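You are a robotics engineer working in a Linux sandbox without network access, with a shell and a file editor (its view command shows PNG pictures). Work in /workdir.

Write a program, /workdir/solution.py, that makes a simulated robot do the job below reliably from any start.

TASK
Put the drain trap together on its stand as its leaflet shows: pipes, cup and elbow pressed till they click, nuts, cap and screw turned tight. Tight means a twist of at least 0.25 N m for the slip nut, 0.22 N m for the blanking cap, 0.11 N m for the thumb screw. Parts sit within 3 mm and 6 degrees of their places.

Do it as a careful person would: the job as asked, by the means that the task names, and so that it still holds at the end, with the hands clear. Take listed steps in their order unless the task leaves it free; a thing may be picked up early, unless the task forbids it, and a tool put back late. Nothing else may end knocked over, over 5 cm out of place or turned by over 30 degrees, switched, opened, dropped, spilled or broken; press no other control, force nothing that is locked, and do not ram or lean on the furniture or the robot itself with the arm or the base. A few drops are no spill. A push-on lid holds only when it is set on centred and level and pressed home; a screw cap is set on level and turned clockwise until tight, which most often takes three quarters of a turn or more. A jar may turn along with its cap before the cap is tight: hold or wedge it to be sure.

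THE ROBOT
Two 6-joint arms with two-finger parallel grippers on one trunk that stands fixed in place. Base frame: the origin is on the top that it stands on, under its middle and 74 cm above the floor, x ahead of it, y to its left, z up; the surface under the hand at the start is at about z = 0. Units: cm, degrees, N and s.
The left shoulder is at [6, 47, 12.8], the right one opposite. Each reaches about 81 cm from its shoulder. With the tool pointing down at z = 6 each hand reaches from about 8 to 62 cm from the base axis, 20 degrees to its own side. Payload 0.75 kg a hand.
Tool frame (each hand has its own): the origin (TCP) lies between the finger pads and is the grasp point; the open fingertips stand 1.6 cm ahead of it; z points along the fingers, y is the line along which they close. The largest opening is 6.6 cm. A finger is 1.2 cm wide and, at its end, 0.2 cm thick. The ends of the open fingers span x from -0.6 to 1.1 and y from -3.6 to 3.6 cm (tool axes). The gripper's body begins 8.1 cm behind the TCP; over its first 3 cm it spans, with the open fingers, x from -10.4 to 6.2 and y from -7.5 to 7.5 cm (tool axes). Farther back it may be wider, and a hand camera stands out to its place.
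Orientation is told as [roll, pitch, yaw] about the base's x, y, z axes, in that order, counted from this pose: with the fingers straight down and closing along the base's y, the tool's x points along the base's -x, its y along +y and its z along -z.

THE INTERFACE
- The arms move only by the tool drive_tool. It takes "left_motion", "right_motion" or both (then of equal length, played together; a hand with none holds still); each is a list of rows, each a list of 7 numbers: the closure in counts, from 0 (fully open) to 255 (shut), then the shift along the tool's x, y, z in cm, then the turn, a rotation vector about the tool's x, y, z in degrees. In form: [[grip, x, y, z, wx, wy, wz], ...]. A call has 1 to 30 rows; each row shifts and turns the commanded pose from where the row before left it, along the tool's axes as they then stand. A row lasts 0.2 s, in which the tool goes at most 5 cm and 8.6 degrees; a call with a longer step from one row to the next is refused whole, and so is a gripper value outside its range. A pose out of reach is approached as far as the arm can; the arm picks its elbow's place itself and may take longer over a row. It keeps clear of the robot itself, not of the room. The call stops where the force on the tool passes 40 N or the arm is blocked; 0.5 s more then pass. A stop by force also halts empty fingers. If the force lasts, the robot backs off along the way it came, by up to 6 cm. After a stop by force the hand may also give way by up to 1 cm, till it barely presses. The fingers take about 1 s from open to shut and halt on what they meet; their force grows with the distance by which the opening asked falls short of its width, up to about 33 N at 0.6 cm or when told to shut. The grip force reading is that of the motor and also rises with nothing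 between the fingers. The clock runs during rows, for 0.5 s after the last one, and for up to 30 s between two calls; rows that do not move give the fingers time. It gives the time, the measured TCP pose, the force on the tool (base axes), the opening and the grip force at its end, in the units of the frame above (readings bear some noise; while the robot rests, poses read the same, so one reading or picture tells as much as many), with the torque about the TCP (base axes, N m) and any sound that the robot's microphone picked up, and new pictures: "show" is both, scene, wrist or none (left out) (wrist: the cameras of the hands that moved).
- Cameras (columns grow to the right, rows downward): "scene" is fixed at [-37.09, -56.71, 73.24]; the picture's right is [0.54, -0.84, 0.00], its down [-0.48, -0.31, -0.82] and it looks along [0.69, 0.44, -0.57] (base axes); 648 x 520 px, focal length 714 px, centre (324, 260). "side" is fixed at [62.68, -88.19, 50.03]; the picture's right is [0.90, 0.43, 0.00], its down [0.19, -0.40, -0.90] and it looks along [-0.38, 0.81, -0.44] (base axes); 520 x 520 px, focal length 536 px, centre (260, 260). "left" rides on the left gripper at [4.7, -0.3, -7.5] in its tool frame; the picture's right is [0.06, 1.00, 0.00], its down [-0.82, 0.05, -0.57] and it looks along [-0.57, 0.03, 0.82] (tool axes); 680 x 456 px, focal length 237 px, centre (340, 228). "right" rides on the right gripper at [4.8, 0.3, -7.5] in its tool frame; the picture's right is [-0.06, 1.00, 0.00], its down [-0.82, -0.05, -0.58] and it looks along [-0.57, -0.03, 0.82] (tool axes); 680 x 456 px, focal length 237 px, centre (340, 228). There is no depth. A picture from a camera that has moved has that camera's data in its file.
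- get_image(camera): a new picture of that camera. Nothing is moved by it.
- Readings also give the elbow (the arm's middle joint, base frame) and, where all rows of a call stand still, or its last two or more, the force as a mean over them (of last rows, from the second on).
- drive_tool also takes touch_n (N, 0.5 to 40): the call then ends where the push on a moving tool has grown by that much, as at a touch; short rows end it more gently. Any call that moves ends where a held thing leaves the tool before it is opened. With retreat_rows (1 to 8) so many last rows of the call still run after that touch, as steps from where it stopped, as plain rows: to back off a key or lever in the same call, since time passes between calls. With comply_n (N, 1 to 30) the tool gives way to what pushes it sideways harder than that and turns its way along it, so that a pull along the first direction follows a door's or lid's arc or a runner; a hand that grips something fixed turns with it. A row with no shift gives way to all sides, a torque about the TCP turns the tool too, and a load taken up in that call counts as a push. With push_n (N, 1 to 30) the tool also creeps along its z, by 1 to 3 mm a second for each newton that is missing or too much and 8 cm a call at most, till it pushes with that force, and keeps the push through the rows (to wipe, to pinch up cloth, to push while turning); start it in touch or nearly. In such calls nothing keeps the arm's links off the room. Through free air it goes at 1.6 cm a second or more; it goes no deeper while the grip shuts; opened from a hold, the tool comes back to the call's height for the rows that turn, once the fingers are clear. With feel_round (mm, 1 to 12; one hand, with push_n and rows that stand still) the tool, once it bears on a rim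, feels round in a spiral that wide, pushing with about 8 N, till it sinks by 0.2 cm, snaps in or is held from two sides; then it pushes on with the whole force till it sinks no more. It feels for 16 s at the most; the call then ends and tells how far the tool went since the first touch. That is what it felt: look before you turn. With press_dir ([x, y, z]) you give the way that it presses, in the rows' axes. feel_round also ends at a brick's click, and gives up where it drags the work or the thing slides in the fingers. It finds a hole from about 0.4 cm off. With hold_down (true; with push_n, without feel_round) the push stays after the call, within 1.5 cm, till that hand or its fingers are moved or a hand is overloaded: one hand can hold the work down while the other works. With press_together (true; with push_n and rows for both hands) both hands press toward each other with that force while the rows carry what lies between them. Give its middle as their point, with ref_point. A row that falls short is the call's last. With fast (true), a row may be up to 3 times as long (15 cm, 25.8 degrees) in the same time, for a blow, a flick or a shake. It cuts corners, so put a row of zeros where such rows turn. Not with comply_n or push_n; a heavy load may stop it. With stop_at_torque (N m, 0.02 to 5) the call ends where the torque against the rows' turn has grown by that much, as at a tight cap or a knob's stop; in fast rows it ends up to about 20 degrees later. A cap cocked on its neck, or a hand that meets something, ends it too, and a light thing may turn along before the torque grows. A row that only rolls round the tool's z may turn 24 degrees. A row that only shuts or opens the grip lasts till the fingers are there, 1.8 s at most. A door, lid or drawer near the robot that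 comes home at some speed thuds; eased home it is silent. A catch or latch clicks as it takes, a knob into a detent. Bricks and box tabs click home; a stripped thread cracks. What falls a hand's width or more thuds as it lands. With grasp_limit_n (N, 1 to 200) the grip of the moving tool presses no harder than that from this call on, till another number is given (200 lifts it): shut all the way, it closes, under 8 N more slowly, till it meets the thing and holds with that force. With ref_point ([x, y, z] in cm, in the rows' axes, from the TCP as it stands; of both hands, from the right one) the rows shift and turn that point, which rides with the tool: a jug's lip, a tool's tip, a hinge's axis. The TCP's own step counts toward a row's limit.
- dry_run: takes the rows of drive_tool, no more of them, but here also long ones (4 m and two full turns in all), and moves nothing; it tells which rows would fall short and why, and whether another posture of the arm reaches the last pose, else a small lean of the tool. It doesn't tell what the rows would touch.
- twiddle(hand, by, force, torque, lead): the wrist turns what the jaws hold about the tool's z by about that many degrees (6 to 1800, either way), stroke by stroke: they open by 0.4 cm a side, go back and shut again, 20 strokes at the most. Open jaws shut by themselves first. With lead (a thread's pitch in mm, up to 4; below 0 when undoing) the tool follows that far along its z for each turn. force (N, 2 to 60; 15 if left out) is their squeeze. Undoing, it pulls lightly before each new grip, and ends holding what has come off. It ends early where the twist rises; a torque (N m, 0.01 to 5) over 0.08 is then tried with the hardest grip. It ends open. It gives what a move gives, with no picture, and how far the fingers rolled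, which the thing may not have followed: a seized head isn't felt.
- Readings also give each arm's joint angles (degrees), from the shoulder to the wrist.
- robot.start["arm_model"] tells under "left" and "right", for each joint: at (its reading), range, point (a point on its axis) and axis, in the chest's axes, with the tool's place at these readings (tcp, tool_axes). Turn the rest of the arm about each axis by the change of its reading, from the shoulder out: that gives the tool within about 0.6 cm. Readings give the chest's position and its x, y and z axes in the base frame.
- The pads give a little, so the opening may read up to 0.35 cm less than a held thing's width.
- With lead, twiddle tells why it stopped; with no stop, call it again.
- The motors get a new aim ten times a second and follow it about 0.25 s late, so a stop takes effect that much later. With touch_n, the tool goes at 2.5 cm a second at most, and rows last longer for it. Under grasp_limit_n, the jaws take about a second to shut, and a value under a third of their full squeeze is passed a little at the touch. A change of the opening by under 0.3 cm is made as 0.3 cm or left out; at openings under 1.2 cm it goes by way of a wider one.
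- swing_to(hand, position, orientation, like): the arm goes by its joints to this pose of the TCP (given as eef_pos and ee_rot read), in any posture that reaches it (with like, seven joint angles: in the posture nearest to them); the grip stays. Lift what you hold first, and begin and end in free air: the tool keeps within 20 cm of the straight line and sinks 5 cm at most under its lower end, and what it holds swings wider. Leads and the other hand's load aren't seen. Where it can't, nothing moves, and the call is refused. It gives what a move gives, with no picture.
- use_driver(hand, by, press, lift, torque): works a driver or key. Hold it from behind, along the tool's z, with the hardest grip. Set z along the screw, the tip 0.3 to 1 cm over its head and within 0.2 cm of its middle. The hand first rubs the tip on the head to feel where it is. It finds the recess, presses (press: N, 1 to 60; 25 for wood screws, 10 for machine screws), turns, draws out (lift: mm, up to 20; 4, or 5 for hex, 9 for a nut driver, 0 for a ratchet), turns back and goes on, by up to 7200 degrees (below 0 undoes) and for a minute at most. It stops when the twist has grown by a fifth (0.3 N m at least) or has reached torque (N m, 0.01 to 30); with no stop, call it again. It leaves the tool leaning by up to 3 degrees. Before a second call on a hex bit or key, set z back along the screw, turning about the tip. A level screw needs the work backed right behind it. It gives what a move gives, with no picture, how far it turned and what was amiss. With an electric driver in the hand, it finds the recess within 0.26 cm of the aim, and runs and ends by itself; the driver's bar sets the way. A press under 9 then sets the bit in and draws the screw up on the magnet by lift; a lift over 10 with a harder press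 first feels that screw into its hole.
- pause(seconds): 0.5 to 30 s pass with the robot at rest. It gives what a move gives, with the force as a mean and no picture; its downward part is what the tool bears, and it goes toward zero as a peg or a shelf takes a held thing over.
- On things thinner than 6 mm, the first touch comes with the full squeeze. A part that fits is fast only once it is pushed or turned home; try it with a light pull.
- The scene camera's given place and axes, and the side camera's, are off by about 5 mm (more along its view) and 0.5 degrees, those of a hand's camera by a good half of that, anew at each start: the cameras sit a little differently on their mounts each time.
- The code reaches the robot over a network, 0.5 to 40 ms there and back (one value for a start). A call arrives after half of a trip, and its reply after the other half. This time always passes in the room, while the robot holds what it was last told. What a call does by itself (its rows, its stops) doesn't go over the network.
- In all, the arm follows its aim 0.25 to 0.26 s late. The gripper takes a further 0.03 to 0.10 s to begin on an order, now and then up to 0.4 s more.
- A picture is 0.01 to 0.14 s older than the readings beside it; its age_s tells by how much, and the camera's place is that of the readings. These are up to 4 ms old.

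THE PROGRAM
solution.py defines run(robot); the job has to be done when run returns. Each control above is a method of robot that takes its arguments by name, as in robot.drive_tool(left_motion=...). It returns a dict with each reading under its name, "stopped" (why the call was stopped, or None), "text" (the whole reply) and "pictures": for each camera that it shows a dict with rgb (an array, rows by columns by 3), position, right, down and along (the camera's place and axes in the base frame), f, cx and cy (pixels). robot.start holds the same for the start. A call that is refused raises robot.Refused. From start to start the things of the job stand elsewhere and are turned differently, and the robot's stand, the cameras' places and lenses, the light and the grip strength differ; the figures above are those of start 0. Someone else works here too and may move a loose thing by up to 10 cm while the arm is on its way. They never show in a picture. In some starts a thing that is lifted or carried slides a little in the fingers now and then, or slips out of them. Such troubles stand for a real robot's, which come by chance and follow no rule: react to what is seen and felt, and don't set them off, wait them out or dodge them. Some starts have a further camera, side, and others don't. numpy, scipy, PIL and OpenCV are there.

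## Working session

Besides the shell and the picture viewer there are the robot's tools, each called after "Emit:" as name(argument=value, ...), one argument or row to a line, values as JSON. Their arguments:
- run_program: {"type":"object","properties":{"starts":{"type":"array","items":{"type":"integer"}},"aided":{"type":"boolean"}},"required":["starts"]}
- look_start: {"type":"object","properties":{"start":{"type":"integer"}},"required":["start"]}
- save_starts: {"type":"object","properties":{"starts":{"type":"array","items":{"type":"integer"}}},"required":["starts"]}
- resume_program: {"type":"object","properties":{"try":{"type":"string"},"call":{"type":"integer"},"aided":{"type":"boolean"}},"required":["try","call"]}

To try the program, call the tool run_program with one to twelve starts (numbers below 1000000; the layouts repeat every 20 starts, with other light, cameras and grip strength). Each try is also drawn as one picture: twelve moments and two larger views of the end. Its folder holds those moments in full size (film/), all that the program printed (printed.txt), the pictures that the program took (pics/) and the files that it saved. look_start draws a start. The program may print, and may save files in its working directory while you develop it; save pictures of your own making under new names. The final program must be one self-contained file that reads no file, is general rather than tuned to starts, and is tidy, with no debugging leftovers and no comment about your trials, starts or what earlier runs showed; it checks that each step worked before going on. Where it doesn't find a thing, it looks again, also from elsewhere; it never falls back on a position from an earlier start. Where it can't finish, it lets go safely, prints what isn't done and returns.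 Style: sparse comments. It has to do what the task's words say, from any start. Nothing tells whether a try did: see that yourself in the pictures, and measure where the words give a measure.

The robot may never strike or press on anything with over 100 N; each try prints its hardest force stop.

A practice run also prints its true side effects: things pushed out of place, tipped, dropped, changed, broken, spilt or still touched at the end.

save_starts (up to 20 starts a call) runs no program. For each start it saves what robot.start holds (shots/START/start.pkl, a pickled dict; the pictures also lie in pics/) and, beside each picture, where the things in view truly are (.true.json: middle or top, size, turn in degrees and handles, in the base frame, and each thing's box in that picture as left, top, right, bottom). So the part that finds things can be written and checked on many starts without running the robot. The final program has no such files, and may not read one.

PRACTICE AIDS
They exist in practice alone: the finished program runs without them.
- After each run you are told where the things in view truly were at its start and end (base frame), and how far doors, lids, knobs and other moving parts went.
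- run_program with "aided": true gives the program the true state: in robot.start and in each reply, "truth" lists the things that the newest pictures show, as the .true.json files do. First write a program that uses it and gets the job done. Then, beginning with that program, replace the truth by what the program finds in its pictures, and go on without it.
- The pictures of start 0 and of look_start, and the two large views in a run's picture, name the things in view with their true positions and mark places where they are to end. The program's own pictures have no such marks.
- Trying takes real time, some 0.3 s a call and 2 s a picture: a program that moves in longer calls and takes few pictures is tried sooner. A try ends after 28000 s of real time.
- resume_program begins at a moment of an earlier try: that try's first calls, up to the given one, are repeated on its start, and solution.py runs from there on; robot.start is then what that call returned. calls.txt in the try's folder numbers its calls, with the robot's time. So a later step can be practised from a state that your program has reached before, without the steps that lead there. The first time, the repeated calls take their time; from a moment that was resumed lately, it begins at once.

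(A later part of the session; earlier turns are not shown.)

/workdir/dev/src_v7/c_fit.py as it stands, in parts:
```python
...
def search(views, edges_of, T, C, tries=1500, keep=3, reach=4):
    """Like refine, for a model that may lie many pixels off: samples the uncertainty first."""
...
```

```bash
cd /workdir; cat src/i_find.py; cat dev/harness.py dev/x10.py dev/mk.sh; cat dev/mock2.py
```

```text
# ---------------------------------------------------------------- finding loose parts

GRID = np.stack(np.meshgrid(np.arange(-26, 27, 0.4), np.arange(-56, 58, 0.4), indexing="ij"), -1)
WOOD = (BOARD, TABLE, HOLDER)
BRIGHTNESS = {"white": (-0.3, 9), "grey": (-0.7, 0.05), "black": (-9, -0.6), "metal": (-0.7, 9)}
VIVID = ("brass", "red", "blue")
SURVEYS = ([(4, 8), (17, 8), (17, 22), (4, 22), (4, 36), (17, 36)], [(-10, 8), (-10, 22), (-6, 38), (10, 44), (22, 29), (10, 15)])


def family(part):
    return part.colour if part.colour in VIVID else "plain"


def tints(rgb, wood=(1, 0, 0)):
    """Warmth, greenness and brightness of colours, against those of the wooden board."""
    r, g, b = np.moveaxis(np.log(rgb + 6.0), -1, 0)
    return (r - b) / wood[0], g - (r + b) / 2 - wood[1], (r + g + b) / 3 - wood[2]


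def likeness(view, uv, colour):
    warm, green, _ = tints(view.look_up(view.rgb, uv), view.wood)
    if colour == "brass":
        return np.clip((warm - 1.25) / 0.4, 0, 1) * np.clip(green / 0.08, 0, 1)
    if colour == "red":
        return np.clip(-green / 0.1 - 2, 0, 1)
    if colour == "blue":
        return np.clip(-2 * warm - 0.6, 0, 1)
    return np.clip((0.75 - warm) / 0.3, 0, 1) * np.clip(2 * warm + 2, 0, 1)


def shows(view, P, solids):
    """Which of the points the picture shows, past the fingers and these solids."""
    uv, depth = view.project(P)
    seen = (view.look_up(view.free, uv) > 0) & (depth > 3)
    seen[seen] = cast(solids + view.hidden_by, view.eye, P[seen] - view.eye) > 1
    return seen


def best_views(views, point, solids):
    """The pictures that show a place whole, the nearest first."""
    P = point + np.array([(3 * math.cos(a), 3 * math.sin(a), 0.5) for a in range(6)] + [(0, 0, 0.5), (0, 0, 2.5)])
    ranked = [(norm(view.eye - point) * (1 + 2.5 * (1 - shows(view, P, solids).mean())), k) for k, view in enumerate(views) if shows(view, P[6:7], solids)[0]]
    return [views[k] for _, k in sorted(ranked)]


def spots(views, colour, solids, on_wood=True):
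    """Places (strength, point) where the pictures agree on something of that colour."""
    found = []
    for height, least in ((0.3, 0.08), (1.0, 0.08)) if colour in VIVID else ((0.4, 0.2), (1.5, 0.2), (3.7, 0.17)):
        P = np.dstack([GRID, ground(GRID) + height]).reshape(-1, 3)
        votes, weights = np.zeros(len(P)), np.full(len(P), 0.15)
        for view in views:
            far = np.linalg.norm(P - view.eye, axis=1)
            k = np.flatnonzero(far < 60)
            k = k[shows(view, P[k], solids)]
            if on_wood:
                k = k[(P[k, 0] > -12) & np.isinf(cast([s for s in solids if s[0] not in (BOARD, TABLE, LEAFLETS)], view.eye, P[k] - view.eye))]
                k = k[view.on_level(view.project(P[k])[0], 0)[:, 0] < 26]
            weights[k] += (20 / np.maximum(far[k], 20)) ** 2
            votes[k] += (20 / np.maximum(far[k], 20)) ** 2 * likeness(view, view.project(P[k])[0], colour)
        share = ((votes / weights) ** 2).reshape(GRID.shape[:2])
        blobs = cv2.GaussianBlur(share, (0, 0), 4.2 if height < 3 else 3)
        peaks = (blobs == cv2.dilate(blobs, np.ones((9, 9)))) & (blobs > least * (1 if height < 3 else 1.3))
        found += list(zip(blobs[peaks], P[peaks.ravel()]))
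    kept = []
    for strength, P in sorted(found, key=lambda spot: -spot[0]):
        if all(norm((P - other)[:2]) > 1.5 for _, other in kept):
            kept.append((strength, P))
    return kept


def postures(part):
    """The ways in which a part may be turned where it lies."""
    tilts = {"long pipe": (0, 78, 90, 102, 180), "short pipe": (0, 75, 90, 105, 180), "thumb screw": (72, 90, 108, 180),
             "waste cup": (0, 16, 32, 52, 70, 88, 106, 124, 164, 180), "outlet elbow": (74, 90, 106),
             "strainer dome": (0, 16, 74, 90, 106, 180)}.get(part.name, (0, 15, 30) if part.half < 0.4 else (0, 16, 32, 48, 90, 164, 180))
    rolls = [(tilt, roll) for tilt in tilts for roll in ((-90, 90) if len(part.spins) == 1 else (0,))]
    if len(part.spins) == 1:
        rolls += [(90, roll) for roll in (-110, -70, 70, 110, 180)] + [(0.1, 0), (50, 0)]
    found = []
    for tilt, roll in rolls:
        count = 24 if len(part.spins) == 1 else max(1, round(24 * math.sin(tilt * DEG)))
        found += list(turns(2, np.arange(count) * 2 * math.pi / count) @ turns(1, tilt * DEG) @ turns(2, roll * DEG))
    return found


def resting(part, R, xy):
    """The height of a part's middle when it rests, turned by R, at each place xy."""
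    skin = part.skin @ R.T
    skin = skin[skin[:, 2] < skin[:, 2].min() + 2.2]
    return (ground(np.asarray(xy)[..., None, :] + skin[:, :2]) - skin[:, 2]).max(-1)


def upright_spin(part, T):
    """The same pose, spun about the part's axis so that its y is level."""
    if len(part.spins) == 1 or abs(T[2, 2]) > 0.9995:
        return T
    return T @ pose(R=turns(2, math.atan2(T[2, 1], T[2, 0])))


def wobble(part, T):
    """How far a pose is from one in which the part could rest."""
    xy, centre = np.array([(0, 0), (0.35, 0), (-0.35, 0), (0, 0.35), (0, -0.35)]), apply(T, part.balance)
    rises = []
    for lean in [np.zeros(3)] + [np.array([math.cos(a), math.sin(a), 0]) * 11 * DEG for a in np.arange(8) * math.pi / 4]:
        L = twist(np.r_[0, 0, 0, lean], centre) @ T
        rises.append(resting(part, L[:3, :3], L[:2, 3] + xy) - L[2, 3])
    return float((np.maximum(rises[0] - np.min(rises, 0) - 0.02, 0) * 6 + np.maximum(np.abs(rises[0]) - 0.3, 0)).min())


def oddness(part, T):
    """What speaks against a pose before any picture is seen."""
    return 4 * min(wobble(part, T), 1) + 3 * (T[2, 2] < -0.7 and part.kind != "push")


def slots(T, view):
    """The evidence of the band of slots round the dome."""
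    out = turns(2, np.arange(48) * math.pi / 24)[:, :, 0] @ T[:3, :3].T
    X = apply(T, (0, 0, 0.4)) + 1.45 * out
    X = X[((view.eye - X) * out).sum(1) > 0.1 * norm(view.eye - X[0])]
    if len(X) < 6:
        return 0.0
    uv, n, _ = view.lines(X, np.tile(T[:3, 2], (len(X), 1)), X[0])
    return 14 * (view.peaks(uv, n, 3)[1][:, 0].mean() - 0.35)


def evidence(part, fit, view, scene):
    """How much of a picture's edges and colours the part explains in this pose."""
    T = fit.T
    (u, v), depth = view.project(T[:3, 3])
    scale = view.f * norm(T[:3, 3] - view.eye) / max(depth, 2) ** 2
    steps = np.arange(-part.size - 0.8, part.size + 0.8, 0.2) * scale
    uv = np.stack(np.meshgrid(u + steps, v + steps), -1)
    rays = view.rays(uv).reshape(-1, 3)
    near = cast(part.solids(T), view.eye, rays).reshape(uv.shape[:2])
    others = cast([solid for solid in scene if solid[0] not in WOOD] + view.hidden_by, view.eye, rays).reshape(near.shape)
    clear = (view.look_up(view.free, uv) > 0) & (others >= near - 0.5)
    inside, body = np.isfinite(near) & clear, np.isfinite(near).astype(np.uint8)
    rim = (cv2.dilate(body, np.ones((7, 7))) > cv2.dilate(body, np.ones((3, 3)))) & clear
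    if inside.sum() < 8:
        return 0.0
    low, high = BRIGHTNESS.get(part.colour, (-9, 9))
    bright = np.median(tints(view.look_up(view.rgb, uv[inside]), view.wood)[2])
    like = np.minimum(likeness(view, uv, part.colour) + 0.3 * (part.colour == "metal") * inside, 1)
    filled = np.where(np.isinf(others) | (part.colour in VIVID), like - 0.6, np.minimum(like - 0.6, 0.1))[inside].sum()
    area = 0.04 * (1.6 * filled - 0.6 * like[rim].sum() - 2 * inside.sum() * max(low - bright, bright - high, 0))
    chance = 0.2 + 0.15 * np.isfinite(others[inside]).mean()
    if part.name == "strainer dome":
        area += slots(T, view)
    return area * (2.5 if part.colour in VIVID else 1) + (fit.score - chance) * fit.count * 3 * max(depth, 6) / view.f


def guesses(part, view, xy):
    """Rough poses of a part near xy that suit a picture, the best first."""
    grid = np.stack(np.meshgrid(*[np.arange(-6, 7) * 0.28] * 2), -1).reshape(-1, 2) + xy
    ranked, maps = [], view.maps()
    for R in postures(part):
        places = np.c_[grid, resting(part, R, grid)]
        T = pose(places[len(places) // 2], R)
        X, tangent, w = view.edges(part.solids(T), (), 5.0)
        if len(X):
            uv, n, G = view.lines(X, tangent, T[:3, 3])
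            way = np.rint(np.arctan2(n[:, 1], n[:, 0]) * 8 / math.pi).astype(int) % 8
            ij = ((uv[:, :, None] + G[:, :, :3] @ (places - T[:3, 3]).T) / 2 + 0.5).astype(int)
            value = w @ (maps[way[:, None], np.clip(ij[:, 1], 0, maps.shape[1] - 1), np.clip(ij[:, 0], 0, maps.shape[2] - 1)] - 0.15)
            ranked.append((value.max(), pose(places[np.argmax(value)], R)))
    ranked.sort(key=lambda entry: -entry[0])
    ranked = ranked[:30] + [entry for entry in ranked[30:] if entry[1][2, 2] > 0.999]
    return [T for _, T in sorted(ranked, key=lambda entry: -entry[0] * (1 - 0.1 * oddness(part, entry[1])))]


def alike(part, A, B, times=1):
    turn = apart(A, B)[1] if len(part.spins) == 1 else angle(A[:3, 2], B[:3, 2])
    return apart(A, B)[0] < 0.25 * times and turn < 5 * DEG * times


def locate(part, views, starts, scene):
    """The pose, among those near the given ones, that the pictures bear out best; the first picture is the nearest."""
    edges_of, fits = edges_for(part.shapes, [solid for solid in scene if solid[0] not in (BOARD, TABLE, LEAFLETS)]), []
    for T in starts:
        fit = refine(views[:1], edges_of, T, spread((0.3, 0.3, 0.15), 5 if abs(T[2, 2]) < 0.999 else (1, 1, 5)), reach=4)
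        if not any(alike(part, fit.T, other.T) for other in fits):
            fit.merit = evidence(part, fit, views[0], scene) - oddness(part, fit.T)
            fits.append(fit)
    fits = sorted(fits, key=lambda fit: -fit.merit)[:4]
    for fit in fits:
        if fit.merit > max(fits[0].merit - 10, 0):
            for view in views[1:]:
                fit.merit += 0.6 * evidence(part, refine([view], edges_of, fit.T, spread(0.35, 2), reach=5), view, scene)
    return max(fits, key=lambda fit: fit.merit, default=None)


def assign(parts, table, depth=4):
    """Total merit and the fit for each part (or None), such that no two of them fill the same room."""
    merit = np.array([[fit.merit if fit else 0.0 for fit in row] + [2.0] * len(parts) for row in table])
    chosen = [(i, j) for i, j in zip(*linear_sum_assignment(-merit)) if j < len(table[i]) and table[i][j]]
    for (i, j), (k, n) in itertools.combinations(chosen, 2):
        A, B = table[i][j].T, table[k][n].T
        if apart(A, B)[0] < 1.2 or (parts[i].shapes[0].distance(apply(inv(table[i][j].T @ parts[i].shapes[0].at) @ B, parts[k].skin)) < 0).mean() > 0.15:
            options = []
            for a, b in sorted(((i, j), (k, n)), key=lambda cell: merit[cell])[:1 + (depth > 0)]:
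                fewer = [[None if fit is table[a][b] else fit for fit in row] for row in table]
                options.append(assign(parts, fewer, depth - 1))
            return max(options, key=lambda option: option[0])
    fits = dict(chosen)
    return sum(merit[cell] - 2 for cell in chosen), [table[i][fits[i]] if i in fits else None for i in range(len(parts))]


class Finder(Cell):
    def prepare(self, view):
        """Readies a picture for the search for parts, by blanking the edges that the furniture explains."""
        view.wood = view.arm.wood
        X = view.edges(place([BOARD, PLATE, LEAFLETS], np.eye(4)), SCREENS, 1.0)[0]
        view.ignored = np.rint(view.project(X)[0])
        view.lighten()
        return view

    def scenery(self):
        return LANDMARKS + SCREENS + ROOM + [solid for part in self.parts if part.placed for solid in part.solids()]

    def sweep(self, places):
        """Pictures of the places from well above, and the colour of the board in them."""
        views = []
        for x, y in places:
            try:
                views.append(self.sight(np.array([x, y, 1.5]), 22, (36, 48), more=UNSEEN, arms=[self.arms[int(y < 0)]]))
                views[-1].lighten()
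            except Trouble:
                continue
        board = np.stack(np.meshgrid(np.arange(6, 17), np.arange(-32, 33), [BOARD_TOP + 0.05]), -1).reshape(-1, 3)
        for arm in self.arms:
            own = [view for view in views if view.arm is arm]
            if arm.wood is None and own:
                colours = [view.look_up(view.rgb, view.project(board[shows(view, board, SCREENS + LANDMARKS)])[0]) for view in own]
                arm.wood = np.median(tints(np.concatenate(colours)), 1)
        return [self.prepare(view) for view in views]

    def survey(self):
        """Finds all the parts that are not yet on the trap."""
        loose = [part for part in self.parts if not part.placed and all(arm.held is not part for arm in self.arms)]
        kinds, scene, views, columns, examined = {part.name: part for part in loose}, self.scenery(), [], [], []
        for part in loose:
            part.T = None
        self.landmarks, self.host = LANDMARKS, None
        for places in SURVEYS:
            views += self.sweep([(x, y * arm.side) for arm in self.arms for x, y in places])
            for name, T in PEGGED:
                near = best_views(views, T[:3, 3], scene)[:2]
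                if name in kinds and near:
                    columns.append({name: locate(kinds[name], near, [T], [solid for solid in scene if solid[0] not in PEGS])})
                    columns[-1][name].merit += oddness(kinds[name], columns[-1][name].T)
                    if columns[-1][name].merit > 8:
                        examined.append((family(kinds[name]), T[:3, 3], kinds[name].radius + 0.6))
                    note("pegged", name, columns[-1][name].merit)
            found = [(colour, P) for colour in {family(part) for part in loose if part.T is None} for _, P in spots(views, colour, scene)]
            for colour, P in sorted(found, key=lambda spot: spot[1][1]):
                if any(colour == other and norm((P - Q)[:2]) < radius for other, Q, radius in examined):
                    continue
                examined.append((colour, P, 1.2))
                try:
                    views.append(self.prepare(self.sight(P, 14, more=UNSEEN)))
                except Trouble:
                    pass
                near = best_views(views, P, scene)[:3]
                if near:
                    columns.append({name: locate(part, near, guesses(part, near[0], P[:2])[:8], scene) for name, part in kinds.items() if family(part) == colour})
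                    for view in views:
                        view.lighten()
                    note("spot", P, near[0], {name: round(fit.merit, 1) for name, fit in columns[-1].items() if fit and fit.merit > 3})
            for part, fit in zip(loose, assign(loose, [[column.get(part.name) for column in columns] for part in loose])[1]):
                part.T = fit.T if fit else None
                note("found", part.name, fit.merit if fit else 0, part)
            if all(part.T is not None for part in loose):
                break


# ================= development harness
import pickle,json,glob,time,traceback
np.set_printoptions(precision=2,suppress=True,linewidth=200)
CAP=[2200]
class Timeout(Exception): pass
class Spy:
    def __init__(s,robot,n=0):
        s.r,s.n,s.start,s.Refused,s.t,s.truth=robot,n,robot.start,robot.Refused,0,None
    def __getattr__(s,name):
        def call(**k):
            s.n+=1
            if s.t>CAP[0]: raise Timeout()
            try: r=getattr(s.r,name)(**k)
            except s.Refused as e: LOG.write('   #%d %s REFUSED %s\n'%(s.n,name,str(e)[:300]));raise
            s.t=r.get('t',s.t)
            if r.get('truth'):
                s.truth=r['truth']
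                if name=='get_image': pickle.dump((s.n,s.t,[(t['name'],t['centre'],t.get('yaw'),t.get('tilt')) for t in s.truth]),TRUTH);TRUTH.flush()
            if name in('drive_tool','swing_to'):
                h='left' if 'left_motion' in k or k.get('hand')=='left' else 'right'
                pickle.dump(dict(n=s.n,t=s.t,h=h,name=name,rows=len(k.get(h+'_motion',[])),text=r['text'] if 'heard' in r['text'] or r['stopped'] else '',**{a:r.get(h+'_'+a) for a in('eef_pos','ee_rot','wrist_force','mean force','torque','finger_gap','finger_force')}),CALLS);CALLS.flush()
            o={a:b for a,b in k.items() if 'motion' not in a and a not in('hand','seconds','stop_at_torque','press_dir','show','grasp_limit_n','position','orientation','like')}
            extra=[l for l in r.get('text','').split('\n') if not l.startswith(('left_','right_','t:','chest')) and 'joints allow a turn' not in l and not l.startswith('stops so far')]
            if name!='get_image' and (extra or o): LOG.write('   #%d t%.0f %s %s: %s\n'%(s.n,s.t,name,o or '',' | '.join(extra).replace('; the commanded pose is now the measured one','')[:500]));LOG.flush()
            return r
        return call
LOG=open('log.txt','w');TRUTH=open('truth.pkl','wb');CALLS=open('calls.pkl','wb');VIEWS=open('views.pkl','wb');JOB=[None]
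def note(*words):
    out=[];rec={}
    if isinstance(words[-1],Part):
        tell(JOB[0],words[-1],' '.join('%.0f'%w if isinstance(w,float) else str(w) for w in words[:-1]))
        if words[0]=='step': LOG.write('== step done %s at t %.0f cpu %.0f\n'%(words[-1].name,JOB[0].robot.t,time.process_time()))
        return
    for w in words:
        if isinstance(w,View): rec['view']=w;out.append('sure %.2f'%getattr(w,'sure',0))
        elif isinstance(w,Fit): rec['fit']=w;out.append('score %.2f n%d'%(w.score,w.count))
        elif isinstance(w,dict) and 'text' in w: out.append('F %s %s'%(w['left_finger_force'],w['right_finger_force']))
        elif isinstance(w,np.ndarray) and w.shape==(6,) and words[0]!='snug': out.append('%s %s'%(w[:3].round(2),(w[3:]/DEG).round(1)))
        elif isinstance(w,(float,np.floating)): out.append('%.2f'%w)
        else: out.append(str(w))
    job=JOB[0];LOG.write('#%d '%job.robot.n+' '.join(out)+'\n');LOG.flush()
    if 'view' in rec:
        v=rec['view'];pickle.dump(dict(n=job.robot.n,words=[w for w in words if isinstance(w,str)],png=cv2.imencode('.jpg',v.rgb,[1,95,cv2.IMWRITE_JPEG_SAMPLING_FACTOR,cv2.IMWRITE_JPEG_SAMPLING_FACTOR_444])[1],arm=v.arm.name,wood=v.arm.wood,T=v.T,free=np.packbits(v.free),f=v.f,c=v.c,sure=getattr(v,'sure',0),
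            fit=rec['fit'].T if 'fit' in rec else None,score=rec['fit'].score if 'fit' in rec else 0,tools={a.name:(a.tool,a.gap) for a in job.arms},parts=[(p.T,p.done,p.placed,p.in_hand) for p in job.parts]),VIEWS);VIEWS.flush()
def checkpoint(job,tag):
    keep=lambda d:{k:v for k,v in d.items() if k not in('robot','held','sounds')}
    st={k:v for k,v in job.robot.start.items() if k!='truth'}
    if not os.path.exists('start.pkl'): pickle.dump(st,open('start.pkl','wb'))
    pickle.dump(dict(n=job.robot.n,arms=[keep(a.__dict__) for a in job.arms],held=[job.parts.index(a.held) if a.held else None for a in job.arms],
        parts=[{k:v for k,v in p.__dict__.items() if k in STATE} for p in job.parts],base=job.fixed[-1][1]@inv(job.fixed[-1][0].at)),open('ck_%s.pkl'%tag,'wb'))
    LOG.write('== checkpoint %s at call %d, t %.0f, cpu %.0f\n'%(tag,job.robot.n,job.robot.t,time.process_time()));LOG.flush()
STATE=('T','in_hand','done','placed','clicked')
def begin(robot,make,resume=None):
    spy=Spy(robot)
    if resume:
        run_,tag=resume;ck=pickle.load(open('/workdir/runs/%s/ck_%s.pkl'%(run_,tag),'rb'));spy.start=pickle.load(open('/workdir/runs/%s/start.pkl'%run_,'rb'))
    job=JOB[0]=make(spy)
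    if resume:
        spy.n=ck['n']
        for a,d,h in zip(job.arms,ck['arms'],ck['held']): a.__dict__.update({'adrift':True,**d});a.held=None if h is None else job.parts[h]
        for p,d in zip(job.parts,ck['parts']): p.__dict__.update({k:v for k,v in d.items() if k!='seat' or d['done']})
        feet=[rod(a.shoulder*[1,1,0],a.shoulder*[1,1,.2],11) for a in job.arms]
        job.fixed=job.fixed+place([rod((0,0,0),(0,0,12),7),rod((0,0,6),(-22,0,60),4)]+feet,ck['base'])
    return job
def truth_of(s):
    out=[]
    for f in glob.glob(f'/workdir/shots/{s%20}/pics/*.true.json'):
        j=json.load(open(f))
        for t in (j if isinstance(j,list) else j['things']):
            if not any(o['name']==t['name'] and o['centre']==t['centre'] for o in out): out.append(t)
    by={t['name']:np.array(t['centre']) for t in out}
    c=(by['waste gasket']-[-3.5,20,0] if 'waste gasket' in by else by['trap stand'])*[1,1,0]
    return [dict(t,centre=np.array(t['centre'])-c) for t in out],c
START=int(os.getcwd().split('start')[-1].split('_')[0]) if 'start' in os.getcwd() else int(os.environ.get('START',7))
def tell(job,part,tag=''):
    c=truth_of(START)[1]
    held=next((a for a in job.arms if a.held is part),None)
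    if tag.startswith('!') and job.robot.truth and held: job.robot.get_image(camera=held.name)
    T=held.tool@part.in_hand if held else part.T
    ts=[dict(t,centre=t['centre']-c) for t in job.robot.truth or [] if t['name']==part.name]
    if tag.startswith('found') and not any(p.placed for p in job.parts): ts=ts or [t for t in truth_of(START)[0] if t['name']==part.name]+ts
    if tag.startswith('found'): ts=[t for t in truth_of(START)[0] if t['name']==part.name]
    if T is None: return note('TRUE',tag,part.name,'unknown',*[t['centre'] for t in ts],'')
    if not ts: return note('TRUE',tag,part.name,'believed',T[:3,3],'')
    t=min(ts,key=lambda t:norm(t['centre']-T[:3,3]))
    note('TRUE',tag,part.name,t['centre'],'tilt',t['tilt'],'yaw',t['yaw'],'believed',T[:3,3],'tilt %.0f'%(angle(T[:3,2],EZ)/DEG)+(' yaw %.1f'%(math.atan2(T[1,0],T[0,0])/DEG) if len(part.spins)==1 else ''))
MOVES=open('moves.pkl','wb');_follow=Arm.follow
def _logged(self,path,rest=0,**o):
    e=dict(arm=self.name,n=self.robot.n,q0=self.q.copy(),aim0=self.aim.copy(),slack=self.slack.copy(),path=np.asarray(path)-self.state[:6],rest=rest,o=o,adrift=self.adrift,t0=self.robot.t)
    r=_follow(self,path,rest,**o);e.update(q1=self.q.copy(),aim1=self.aim.copy(),t1=self.robot.t,stopped=r['stopped'],force=self.force,torque=r[self.name+'_torque']);pickle.dump(e,MOVES);MOVES.flush();return r
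Arm.follow=_logged
def guarded(f):
    def run(robot):
        try: f(robot)
        except Timeout: print('TIMEOUT; open:',[p.name for p in JOB[0].parts if not p.finished()])
        except Exception: t=traceback.format_exc();LOG.write(t[-900:]);LOG.flush();print(t.strip().split('\n')[-1])
    return run

@guarded
def run(robot):
    job=begin(robot,Job,None)
    try:
        job.find_stand();job.work()
    except Trouble as t: print('STOPPED',t);note('STOPPED',str(t))
    job.stand_clear();note('END t',job.robot.t)
    if job.robot.truth: job.robot.get_image(camera='scene');[tell(job,p,'END') for p in job.parts]
#!/bin/bash
# mk.sh NAME [run tag]
cd /workdir; { cat src/[a-y]_*.py dev/harness.py; if [ -n "$2" ]; then echo "RESUME=('$2','$3')"; else echo "RESUME=None"; fi; cat dev/$1.py; } > solution.py; python3 -c "compile(open('solution.py').read(),'s','exec')"
if [ -n "$2" ]; then grep "checkpoint $3 " runs/$2/log.txt; fi
"""crash test of the whole job: blind kinematic robot, fits always agree. mock2.py START [fail rate]"""
import sys,os,runpy,pickle,numpy as np
from mock import Mock
s=int(sys.argv[1]);rate=float(sys.argv[2]) if len(sys.argv)>2 else 0;os.environ['START']=str(s);os.makedirs('/tmp/mock%d'%s,exist_ok=True);os.chdir('/tmp/mock%d'%s)
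g={};exec(compile(open('/workdir/solution.py').read(),'/workdir/solution.py','exec'),g);rng=np.random.default_rng(s)
g['FRICTION']*=1e-3;g['SAG']*=0
class M(Mock):
    def drive_tool(m,**k):
        r=Mock.drive_tool(m,**k);job=g['JOB'][0]
        for a in job.arms:
            if a.name+'_motion' in k:
                if a.grip==255: m.gap[a.name]=r[a.name+'_finger_gap']=W[0]-.1
                if PRESS[0] and rng.random()<.4: r['text']='heard: snap'+' pop'*(rng.random()<rate)
                elif rng.random()<rate*.02: r['text']='heard: '+['pop','thud'][rng.random()<.3]
                if 'stop_at_torque' in k and rng.random()<.5: r['stopped']='torque'
                if a.held and rng.random()<rate*.05: r['text']='the held thing left the tool'
            r[a.name+'_torque']=[0,0,.5]
        return r
PRESS=[0];pr=g['Fitter'].press
def press(self,*a):
    PRESS[0]=1
    try: return pr(self,*a)
    finally: PRESS[0]=0
g['Fitter'].press=press;g['STIFFNESS']=g['STIFFNESS']*1e3
W=[0];grab=g['Handler'].grab
def gr(self,arm,part,G,width,*o): W[0]=width;grab(self,arm,part,G,width,*o)
g['Handler'].grab=gr
fit=lambda views,e,T,C,*a,**k:(e(views[0],T),g['Fit'](T,C,.6 if rng.random()>rate*.1 else .1,100))[1]
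real=g['search'];find=g['Cell'].find_stand
def fs(self): find(self);g['search']=g['refine']=fit;g['evidence']=lambda *a:10;g['guesses']=lambda p,v,xy:[p.T]
g['Cell'].find_stand=fs
def survey(self):
    for a in self.arms: a.wood=(1,0,0)
    for p,T in zip(self.parts,pickle.load(open(f'/tmp/poses{s}.pkl','rb'))):
        if not p.placed: p.T=T
g['Finder'].survey=survey
st=g['Fitter'].stroke
def stroke(self,arm,part,sweep):
    t=st(self,arm,part,sweep)
    if t: part.in_hand=g['inv'](arm.tool)@part.seat
    return t
g['Fitter'].stroke=stroke
sy=g['Fitter'].spy
def spy(self,part,view,T):
    f=sy(self,part,view,g['pose'](part.seat[:3,3]+[.2*(rng.random()<.5)*(part.name=='waste gasket'),0,0],T[:3,:3]));return f
g['Fitter'].spy=spy
m=M(s);g['run'](m);print('calls',m.n)
```

```bash
cd /workdir; ls runs | tail -14; for r in 038_start7 038_start4; do echo == $r; grep -E "pressed|eased|heard|TRUE !home" runs/$r/log.txt | cut -c1-150 | tail -n +14 | head -50; done
```

```text
036_start1
037_start2
038_start0
038_start10
038_start13
038_start14
038_start15
038_start16
038_start17
038_start18
038_start2
038_start3
038_start5
038_start7
== 038_start7
   #442 t667 drive_tool : heard: pop
#457 pressed 15 [-0.08 -0.02 -0.09] [ 0.2  0.4 -0.2] [ 5.7  4.5 18. ] 1
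   #458 t683 drive_tool : heard: snap
#458 pressed 19 [-0.05  0.03 -0.14] [ 0.6  0.4 -0.2] [ 7.9  6.9 20.7] 0
#459 eased [-0.04  0.07 -0.13] [ 0.3 -0.2 -0.1] [ 0.9  1.7 -4.5] 0
#459 TRUE !home short pipe [-0.1 -7.4 12. ] tilt 0 yaw -80.00 believed [-0.01 -7.47 12.05] tilt 0
   #484 t725 drive_tool {'push_n': 8, 'feel_round': 3}: the left tool went since the first touch: [0.03, 0.16, -0.29] | heard: pop | stopped in row 12
#513 pressed 15 [-0.11  0.   -0.31] [ 0.2  0.9 -0.1] [ 6.   6.9 13.5] 1
   #514 t780 drive_tool : heard: snap
#514 pressed 19 [-0.03 -0.04 -0.32] [ 0.6  0.7 -0.1] [ 7.9  7.5 21.2] 0
#515 eased [-0.03 -0.   -0.32] [ 0.2 -0.   0. ] [-3.2 -4.4 -0.2] 0
#515 TRUE !home long pipe [-0.2  1.1 13. ] tilt 0 yaw -90.00 believed [ 0.09  1.14 13.05] tilt 0
#833 pressed 15 [-0.01 -0.13 -0.07] [-0.7 -1.2  0.3] [ 4.2 12.1 18.5] 1
#834 pressed 19 [ 0.   -0.18 -0.11] [-1.  -1.7  0.5] [ 1.8 12.4 20.4] 1
   #835 t1231 drive_tool : heard: snap
#835 pressed 23 [-0.02 -0.13 -0.17] [-1.1 -1.9  0.8] [ 1.8 12.7 22. ] 0
   #836 t1233 drive_tool : heard: pop
#836 eased [ 0.03 -0.12 -0.08] [-0.1 -0.4  0.1] [-0.2 -0.1 -0.4] 1
#850 pressed 15 [-0.23  0.01 -0.02] [0.1 0.7 0.2] [ 3.9  4.5 15.2] 1
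#851 pressed 19 [-0.28  0.03 -0.02] [0.3 0.9 0.2] [ 1.3 -0.8 13.6] 1
   #852 t1249 drive_tool : heard: snap
#852 pressed 23 [-0.26 -0.03 -0.1 ] [0.4 1.1 0.2] [ 7.   7.7 23.2] 0
#853 eased [ 0.01 -0.17  0.03] [-0.1  0.2  0.1] [-2.7 -5.3 -3.7] 0
#853 TRUE !home waste cup [-0.2  1.1 18. ] tilt 0 yaw 141.00 believed [-0.02  1.07 18.07] tilt 0
#906 pressed 15 [ 0.   -0.01 -0.14] [ 0.3  0.3 -0. ] [2.6 0.4 7.9] 1
#907 pressed 19 [ 0.   -0.02 -0.15] [ 0.4  0.5 -0.2] [ 3.5 -0.6 14.5] 1
#908 pressed 23 [ 0.01 -0.02 -0.18] [ 0.5  0.7 -0.4] [ 5.9  2.3 20.3] 1
   #909 t1362 drive_tool : heard: snap
#909 pressed 27 [ 0.03 -0.   -0.27] [ 0.6  0.7 -0.5] [ 6.7  2.2 24. ] 0
#910 eased [ 0.01  0.04 -0.31] [ 0.3  0.2 -0.3] [-1.  -2.4 -4.8] 0
   #1046 t1572 drive_tool : heard: pop
#1087 pressed 15 [-0.18  0.14 -0.01] [ 0.5  0.5 -0. ] [ 5.8  9.4 18.4] 1
#1088 pressed 19 [-0.24  0.17  0.01] [0.7 0.8 0.2] [ 0.8  0.1 15.4] 1
#1089 pressed 23 [-0.22  0.08 -0.05] [0.5 0.9 0.2] [-3.3 -7.7 11.6] 1
#1090 pressed 27 [-0.17  0.03 -0.06] [0.6 1.  0.1] [ 8.5  7.7 29.5] 1
#1091 pressed 31 [-0.09  0.01 -0.08] [ 0.8  0.9 -0.1] [ 8.7  8.4 35.6] 1
#1092 eased [ 0.09 -0.02  0.18] [ 0.4 -0.1 -0.1] [-3.9 -9.3 -6.5] 1
#1092 TRUE !home thumb screw [-0.2  1.1 20.6] tilt 0 yaw -160.00 believed [-0.11  1.19 20.7 ] tilt 0
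#1107 pressed 15 [-0.02 -0.01 -0.01] [ 0.5  0.6 -0.2] [ 4.8  2.  16.1] 1
#1108 pressed 19 [-0.03 -0.03 -0.  ] [ 0.8  0.5 -0.2] [ 5.7  2.  18.9] 1
#1109 pressed 23 [-0.04 -0.04 -0.  ] [ 0.8  0.5 -0.3] [ 8.8  5.2 24.7] 1
#1110 pressed 27 [-0.05 -0.06  0.  ] [ 0.9  0.6 -0.4] [ 6.   1.9 25.1] 1
#1111 pressed 31 [-0.06 -0.07 -0.  ] [ 0.9  0.8 -0.4] [ 9.   4.2 30.1] 1
   #1112 t1641 drive_tool : heard: pop
#1112 eased [-0.05 -0.24  0.07] [-0.   0.2 -0.2] [ 0.8  0.8 -1.3] 2
#1112 TRUE !home outlet elbow [-0.2 -8.1 16.2] tilt 0 yaw -90.00 believed [ 0.01 -7.45 16.25] tilt 0 yaw -90.0
   #1113 t1642 drive_tool : heard: snap
   #1197 t1754 drive_tool : heard: pop
#1229 pressed 15 [-0.29  0.09 -0.02] [0.2 0.8 0.3] [-1.3 -3.6  6.4] 1
#1230 pressed 19 [-0.36  0.17 -0.04] [0.4 1.  0.4] [-1.3 -4.1 10.8] 1
== 038_start4grep: runs/038_start4/log.txt: No such file or directory
```

```bash
cd /workdir; cat > dev/pp.py <<'E'
import re,sys,glob
rows=[]
for d in sorted(glob.glob('runs/%s_start*'%sys.argv[1])):
    L=open(d+'/log.txt').read().split('\n');ev=[];last=None
    for i,l in enumerate(L):
        if 'heard' in l: ev.append((int(re.search(r'#(\d+)',l).group(1)),re.search(r'heard: ([a-z, ]+)',l).group(1)))
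        m=re.match(r'#(\d+) (pressed (\d+)|eased) \[(.*?)\] \[(.*?)\] \[(.*?)\]',l)
        if m and m.group(3): last=m
        elif m and last:
            n=int(m.group(1));s=[e for k,e in ev if k==int(last.group(1))];p=[e for k,e in ev if k==n]
            nxt=L[i+1] if 'home' in L[i+1] else ''
            name=re.search(r'!home (\w+ \w+)',nxt).group(1) if nxt else 'gripped'
            if s and nxt and 'pipe' not in name: print(d[-7:],n,name[:12].ljust(12),last.group(3),'P',last.group(4),'|',last.group(5),'  E',m.group(4),'|',m.group(5),s,p)
E
python3 dev/pp.py 038 | cut -c1-170
```

```text
_start0 846 waste cup    23 P  0.02 -0.12 -0.1  | -0.3 -0.3  0.1   E -0.08 -0.17  0.02 | -0.4 -0.1  0.2 ['snap'] []
_start0 919 outlet elbow 19 P  0.01 -0.05 -0.01 | -0.1 -0.1  0.1   E -0.13 -0.1   0.11 | -0.3  0.1 -0.  ['snap'] []
_start0 1057 waste flange 15 P  0.   -0.06 -0.02 | -0.  -0.2 -0.1   E -0.05 -0.12 -0.   | -0.2  0.   0.  ['snap'] ['pop']
start13 908 waste cup    19 P  0.   -0.03  0.02 |  0.1 -0.2  0.    E -0.03 -0.11  0.29 |  0.  -0.1  0.  ['snap'] []
start13 1014 outlet elbow 23 P -0.02 -0.09 -0.11 | -0.2  0.   0.    E -0.03 -0.07 -0.11 | -0.1  0.   0.  ['snap'] []
start14 874 outlet elbow 19 P -0.14 -0.05 -0.11 |  0.3  0.3 -0.    E -0.1  -0.06 -0.08 |  0.3  0.1 -0.  ['snap'] []
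start14 1331 thumb screw  19 P -0.12  0.06 -0.1  |  0.4  0.3 -0.    E  0.03  0.1  -0.1  |  0.5 -0.1 -0.1 ['snap'] []
start14 1430 thumb screw  19 P -0.21 -0.01 -0.26 | -0.1  0.5  0.2   E -0.16 -0.02 -0.18 | -0.1  0.3  0.2 ['snap'] []
start14 1477 thumb screw  19 P -0.11  0.06 -0.35 | 0.3 0.4 0.3   E -0.02 -0.01 -0.35 | 0.1 0.2 0.3 ['snap'] []
start15 787 waste cup    19 P -0.12 -0.02 -0.14 |  0.3  0.6 -0.    E -0.11 -0.   -0.13 |  0.2  0.4 -0.  ['snap'] []
start16 1042 waste cup    19 P  0.14 -0.23 -0.12 | -0.6 -1.   0.1   E -0.13 -0.07  0.01 | -0.  -0.   0.1 ['snap'] []
start18 801 waste cup    19 P -0.05  0.2  -0.15 |  0.2  0.  -0.    E -0.08  0.22 -0.06 |  0.2  0.  -0.  ['snap'] []
start18 878 outlet elbow 19 P  0.   -0.11 -0.13 | -0.4 -0.3  0.1   E -0.   -0.09 -0.12 | -0.2  0.   0.1 ['snap'] ['pop']
start18 896 outlet elbow 19 P -0.    0.01 -0.01 |  0.1 -0.3 -0.1   E -0.02 -0.05 -0.01 | -0.  -0.1 -0.1 ['snap'] ['pop']
start18 1106 outlet elbow 19 P  0.07 -0.06  0.02 |  0.  -0.6 -0.2   E  0.03 -0.06  0.31 | -0.  -0.5 -0.1 ['snap'] ['pop']
start18 1388 thumb screw  15 P -0.08  0.17 -0.65 | 1.1 0.3 0.1   E -0.   -0.   -0.63 |  0.4  0.1 -0.  ['snap'] []
start18 1444 thumb screw  19 P -0.06  0.25 -0.4  |  0.5  0.  -0.    E -0.09  0.13 -0.23 |  0.2  0.1 -0.  ['snap'] []
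start18 1482 thumb screw  19 P -0.06  0.13 -0.38 |  0.2  0.1 -0.    E -0.04  0.09 -0.35 |  0.1 -0.1 -0.  ['snap'] []
start18 1518 thumb screw  19 P -0.02  0.19 -0.4  | 0.4 0.1 0.1   E -0.04  0.12 -0.29 |  0.1  0.1 -0.  ['snap'] []
_start3 862 waste cup    23 P -0.1  -0.09 -0.12 |  0.1  0.8 -0.1   E -0.03 -0.09  0.06 |  0.2  0.3 -0.1 ['snap'] ['pop']
_start3 877 waste cup    19 P -0.09 -0.03 -0.01 |  0.1  0.4 -0.1   E -0.06 -0.08  0.   | -0.1  0.3 -0.1 ['snap'] ['pop']
_start3 1093 waste cup    19 P -0.06 -0.03 -0.   |  0.4  0.3 -0.    E -0.   -0.13  0.13 |  0.1  0.2 -0.1 ['snap'] ['pop']
_start5 782 waste cup    19 P -0.05  0.21 -0.12 |  0.4 -0.1 -0.    E -0.05  0.13 -0.03 | 0.3 0.1 0.  ['snap'] []
_start5 1418 thumb screw  19 P -0.07  0.37 -0.28 | 0.9 0.3 0.2   E -0.02  0.14  0.12 | -0.  -0.1  0.1 ['snap'] ['pop']
_start7 853 waste cup    23 P -0.26 -0.03 -0.1  | 0.4 1.1 0.2   E  0.01 -0.17  0.03 | -0.1  0.2  0.1 ['snap'] []
_start7 1232 thumb screw  23 P -0.29  0.1  -0.19 | 0.3 1.3 0.3   E  0.01 -0.04 -0.22 | -0.   0.5  0.1 ['snap'] []
_start7 1433 thumb screw  15 P -0.2   0.04 -0.16 | 0.1 0.7 0.1   E -0.   -0.09  0.02 | -0.2  0.2  0.1 ['snap'] []
_start7 1471 thumb screw  19 P -0.34  0.24 -0.17 | 0.6 1.1 0.5   E -0.12  0.16 -0.22 | 0.2 0.2 0.3 ['snap'] []
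_start7 1515 thumb screw  15 P -0.23  0.13 -0.18 | 0.4 0.9 0.5   E -0.13  0.1  -0.16 | 0.2 0.5 0.3 ['snap'] []
```

```bash
cd /workdir; python3 dev/tl.py 038_start3 560 1150 | cut -c1-200 | head -50; python3 dev/tl.py 038_start18 760 1150 | cut -c1-200| head -40
```

```text
[slip nut] 
[slip nut] 
[slip nut] 845<r SNAP> 846<r POP> 847C:18.2/-176/t1 847L:13.1/58/t0 851C:18.2/-176/t0 861<r SNAP> 862<r POP> 865C:18.0/-175/t0 865L:13.0/59/t0 
[waste cup] 876<r SNAP> 877<r POP> 890<r POP> 893<r SNAP> 1022E:18.5/-90/t0 1027E:17.8/-90/t0 1034<r SNAP> 1035<r POP> 1036E:16.2/-90/t0 1038<r SNAP> 
[outlet elbow] 1092<r SNAP> 1093<r POP>
782<l SNAP> 783<l POP> 784C:18.2/-27/t0 784L:13.1/-89/t0 800<l SNAP> 804C:18.0/-27/t0 804L:13.0/-89/t0 
[waste cup] 847E:18.4/-89/t0 849E:17.8/-89/t0 859<r SNAP> 860<r POP> 861E:16.3/-89/t0 861S:12.1/90/t0 877<r SNAP> 878<r POP> 881E:16.2/-89/t0 881S:12.0/90/t0 
[outlet elbow] 895<r SNAP> 896<r POP> 
[waste gasket] 
[waste flange] 1045<l POP, POP> 1046<l SNAP, SNAP> 1060<l POP> 1063C:18.1/-41/t0 1063L:13.1/-102/t0 1068C:18.2/-41/t0 1090C:18.0/-41/t0 1090L:13.0/-102/t0 1105<r SNAP> 1106<r POP> 1129C:18.2/-48/t2 11
```

```bash
cd /workdir; cat dev/tl.py | head -30; grep -E "TRUE (tight|put|!home|END)" runs/038_start3/log.txt | cut -c1-110 | tail -32;  grep -E "TRUE (tight|put)" runs/038_start18/log.txt | cut -c1-110 | tail -14
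```

```text
"""tl.py RUN [a b]: timeline of the two stacks (changes only) with sounds"""
import sys,pickle,numpy as np,re
def load(p):
    f=open(p,'rb');o=[]
    while 1:
        try:o.append(pickle.load(f))
        except Exception:return o
run=sys.argv[1];a,b=(int(sys.argv[2]),int(sys.argv[3])) if len(sys.argv)>3 else (0,9999)
T=load(f'/workdir/runs/{run}/truth.pkl');C=load(f'/workdir/runs/{run}/calls.pkl')
ev=[];last={}
for n,t,th in T:
    d={x[0]:x for x in th}
    if 'trap stand' not in d: continue
    s=d['trap stand'][1]
    for k,y0 in(('long pipe',1),('waste cup',1),('short pipe',-7.5),('outlet elbow',-8.2)):
        if k in d and abs(d[k][1][0]-s[0])<0.8 and abs(d[k][1][1]-s[1]-y0)<1 and 9<d[k][1][2]<(13.5 if 'pipe' in k else 18.6):
            x=d[k];v=(x[1][2],x[2],x[3])
            if k not in last or abs(last[k][0]-v[0])>0.05 or abs(last[k][1]-v[1])>2 or (last[k][2] or 0)!=(v[2] or 0):
                ev.append((n,'%s:%.1f/%.0f/t%s'%({'long pipe':'L','waste cup':'C','short pipe':'S','outlet elbow':'E'}[k],*v)));last[k]=v
for c in C:
    h=re.findall('heard: (.*)',c['text'] or '')
    if h: ev.append((c['n'],'<%s %s>'%(c['h'][0],h[0].upper())))
n=0
for l in open(f'/workdir/runs/{run}/log.txt'):
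    m=re.match(r' *#(\d+)',l)
    if m:n=int(m.group(1))
    m=re.search(r'step done (.*?) at',l)
    if m: ev.append((n+.5,'\n['+m.group(1)+']'))
print(' '.join(('%d'%n+e if e[0]!='\n' else e) for n,e in sorted(ev) if a<=n<=b))
#106 TRUE put branch washer [0.  8.6 9.7] tilt 4 yaw 74.00 believed [0.01 8.58 9.74] tilt 1
#157 TRUE put long pipe [ 0.  1. 13.] tilt 0 yaw 60.00 believed [-0.01  1.06 12.96] tilt 0
#217 TRUE put short pipe [ 0.  -7.5 12.1] tilt 0 yaw 120.00 believed [-0.1  -7.33 11.99] tilt 5
#231 TRUE !home short pipe [ 0.  -7.5 12. ] tilt 0 yaw 120.00 believed [-0.1  -7.33 12.05] tilt 0
#264 TRUE put blanking cap [ 0.   8.5 10.3] tilt 0 yaw -105.00 believed [ 0.01  8.48 10.2 ] tilt 5
#405 TRUE tight blanking cap [-0.1  8.6  9.4] tilt 0 yaw -114.00 believed [0.05 8.54 9.44] tilt 1
#433 TRUE put pipe seal [-0.2  1.2 15.7] tilt 20 yaw -13.00 believed [-0.06  1.02 15.69] tilt 18
#463 TRUE put pipe seal [ 0.  -7.4 13.6] tilt 23 yaw 180.00 believed [ 0.05 -7.37 13.6 ] tilt 24
#526 TRUE put slip nut [-0.1  1.  11.8] tilt 0 yaw 56.00 believed [ 0.01  1.05 11.92] tilt 0
#563 TRUE put slip nut [ 0.  -7.5 11.8] tilt 0 yaw 151.00 believed [-0.01 -7.37 11.94] tilt 0
#635 TRUE tight slip nut [ 0.   1.2 10.9] tilt 0 yaw 49.00 believed [ 0.03  1.04 11.13] tilt 1
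#785 TRUE tight slip nut [ 0.  -7.3 10.9] tilt 0 yaw 158.00 believed [-0.   -7.47 11.03] tilt 1
#851 TRUE put waste cup [ 0.   1.1 18.2] tilt 0 yaw -176.00 believed [ 0.02  0.98 18.3 ] tilt 0
#862 TRUE !home waste cup [ 0.   1.1 18. ] tilt 0 yaw -175.00 believed [ 0.02  0.98 18.07] tilt 0
#877 TRUE !home waste cup [ 0.   1.1 18. ] tilt 0 yaw -175.00 believed [ 0.01  1.07 18.07] tilt 0
#898 TRUE !home short pipe [ 0.  -7.4 12. ] tilt 0 yaw 120.00 believed [-0.14 -7.31 12.05] tilt 0
#1040 TRUE put outlet elbow [-0.1 -8.2 16.2] tilt 0 yaw -90.00 believed [-0.07 -7.51 16.21] tilt 0 yaw -90.3
#1056 TRUE !home outlet elbow [-0.1 -8.2 16.2] tilt 0 yaw -90.00 believed [-0.07 -7.51 16.25] tilt 0 yaw -90.0
#1078 TRUE !home outlet elbow [-0.1 -8.2 16.2] tilt 0 yaw -90.00 believed [-0.01 -7.49 16.25] tilt 0 yaw -90.0
#1093 TRUE !home waste cup [ 0.   1.1 18. ] tilt 0 yaw -176.00 believed [ 0.03  1.09 18.07] tilt 0
#1165 TRUE put waste gasket [ 0.   1.1 20.1] tilt 0 yaw -92.00 believed [ 0.09  1.14 20.12] tilt 1
#1276 TRUE put waste flange [ 0.   1.  19.8] tilt 0 yaw 158.00 believed [ 0.    0.99 19.69] tilt 1
#1336 TRUE put thumb screw [ 0.   1.1 20.7] tilt 0 yaw -123.00 believed [ 0.11  1.14 20.48] tilt 1
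#1459 TRUE tight thumb screw [-0.1  1.1 20.4] tilt 0 yaw 149.00 believed [ 0.08  0.98 20.49] tilt 2
#753 TRUE tight slip nut [-0.3 -7.4 10.9] tilt 0 yaw -8.00 believed [ 0.03 -7.48 11.03] tilt 1
#788 TRUE put waste cup [-0.4  1.1 18.2] tilt 0 yaw -27.00 believed [ 0.01  1.06 18.3 ] tilt 0
#865 TRUE put outlet elbow [-0.4 -8.1 16.3] tilt 0 yaw -90.00 believed [-0.01 -7.56 16.3 ] tilt 1 yaw -90.8
#950 TRUE put waste gasket [-0.7  1.1 20.3] tilt 3 yaw 79.00 believed [-0.19  1.04 20.26] tilt 1
#994 TRUE put waste flange [-0.5  1.2 19.8] tilt 0 yaw 140.00 believed [ 0.03  1.14 19.74] tilt 2
#1048 TRUE put thumb screw [-0.5  1.1 20.6] tilt 0 yaw -163.00 believed [ 0.09  1.09 20.46] tilt 1
#1068 TRUE tight thumb screw [-0.5  1.1 20.7] tilt 0 yaw 140.00 believed [ 0.04  1.02 20.62] tilt 0
#1235 TRUE tight thumb screw [-0.5  1.2 20.2] tilt 0 yaw -53.00 believed [-0.15  1.15 20.53] tilt 4
#1259 TRUE tight thumb screw [-0.5  1.3 20.2] tilt 0 yaw -112.00 believed [-0.1   1.08 20.16] tilt 1
#1319 TRUE tight thumb screw [-0.5  1.2 20.2] tilt 0 yaw 160.00 believed [ 0.07  1.03 20.12] tilt 2
#1369 TRUE tight thumb screw [-0.5  1.3 20.2] tilt 0 yaw 79.00 believed [ 0.01  1.05 20.16] tilt 2
#1418 TRUE tight thumb screw [-0.5  1.2 20.4] tilt 0 yaw -28.00 believed [ 0.01  1.03 20.15] tilt 1
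#1464 TRUE tight thumb screw [-0.6  1.3 20.4] tilt 0 yaw -84.00 believed [-0.06  0.93 20.45] tilt 3
#1500 TRUE tight thumb screw [-0.6  1.3 20.4] tilt 0 yaw -130.00 believed [-0.06  1.01 20.47] tilt 3
```

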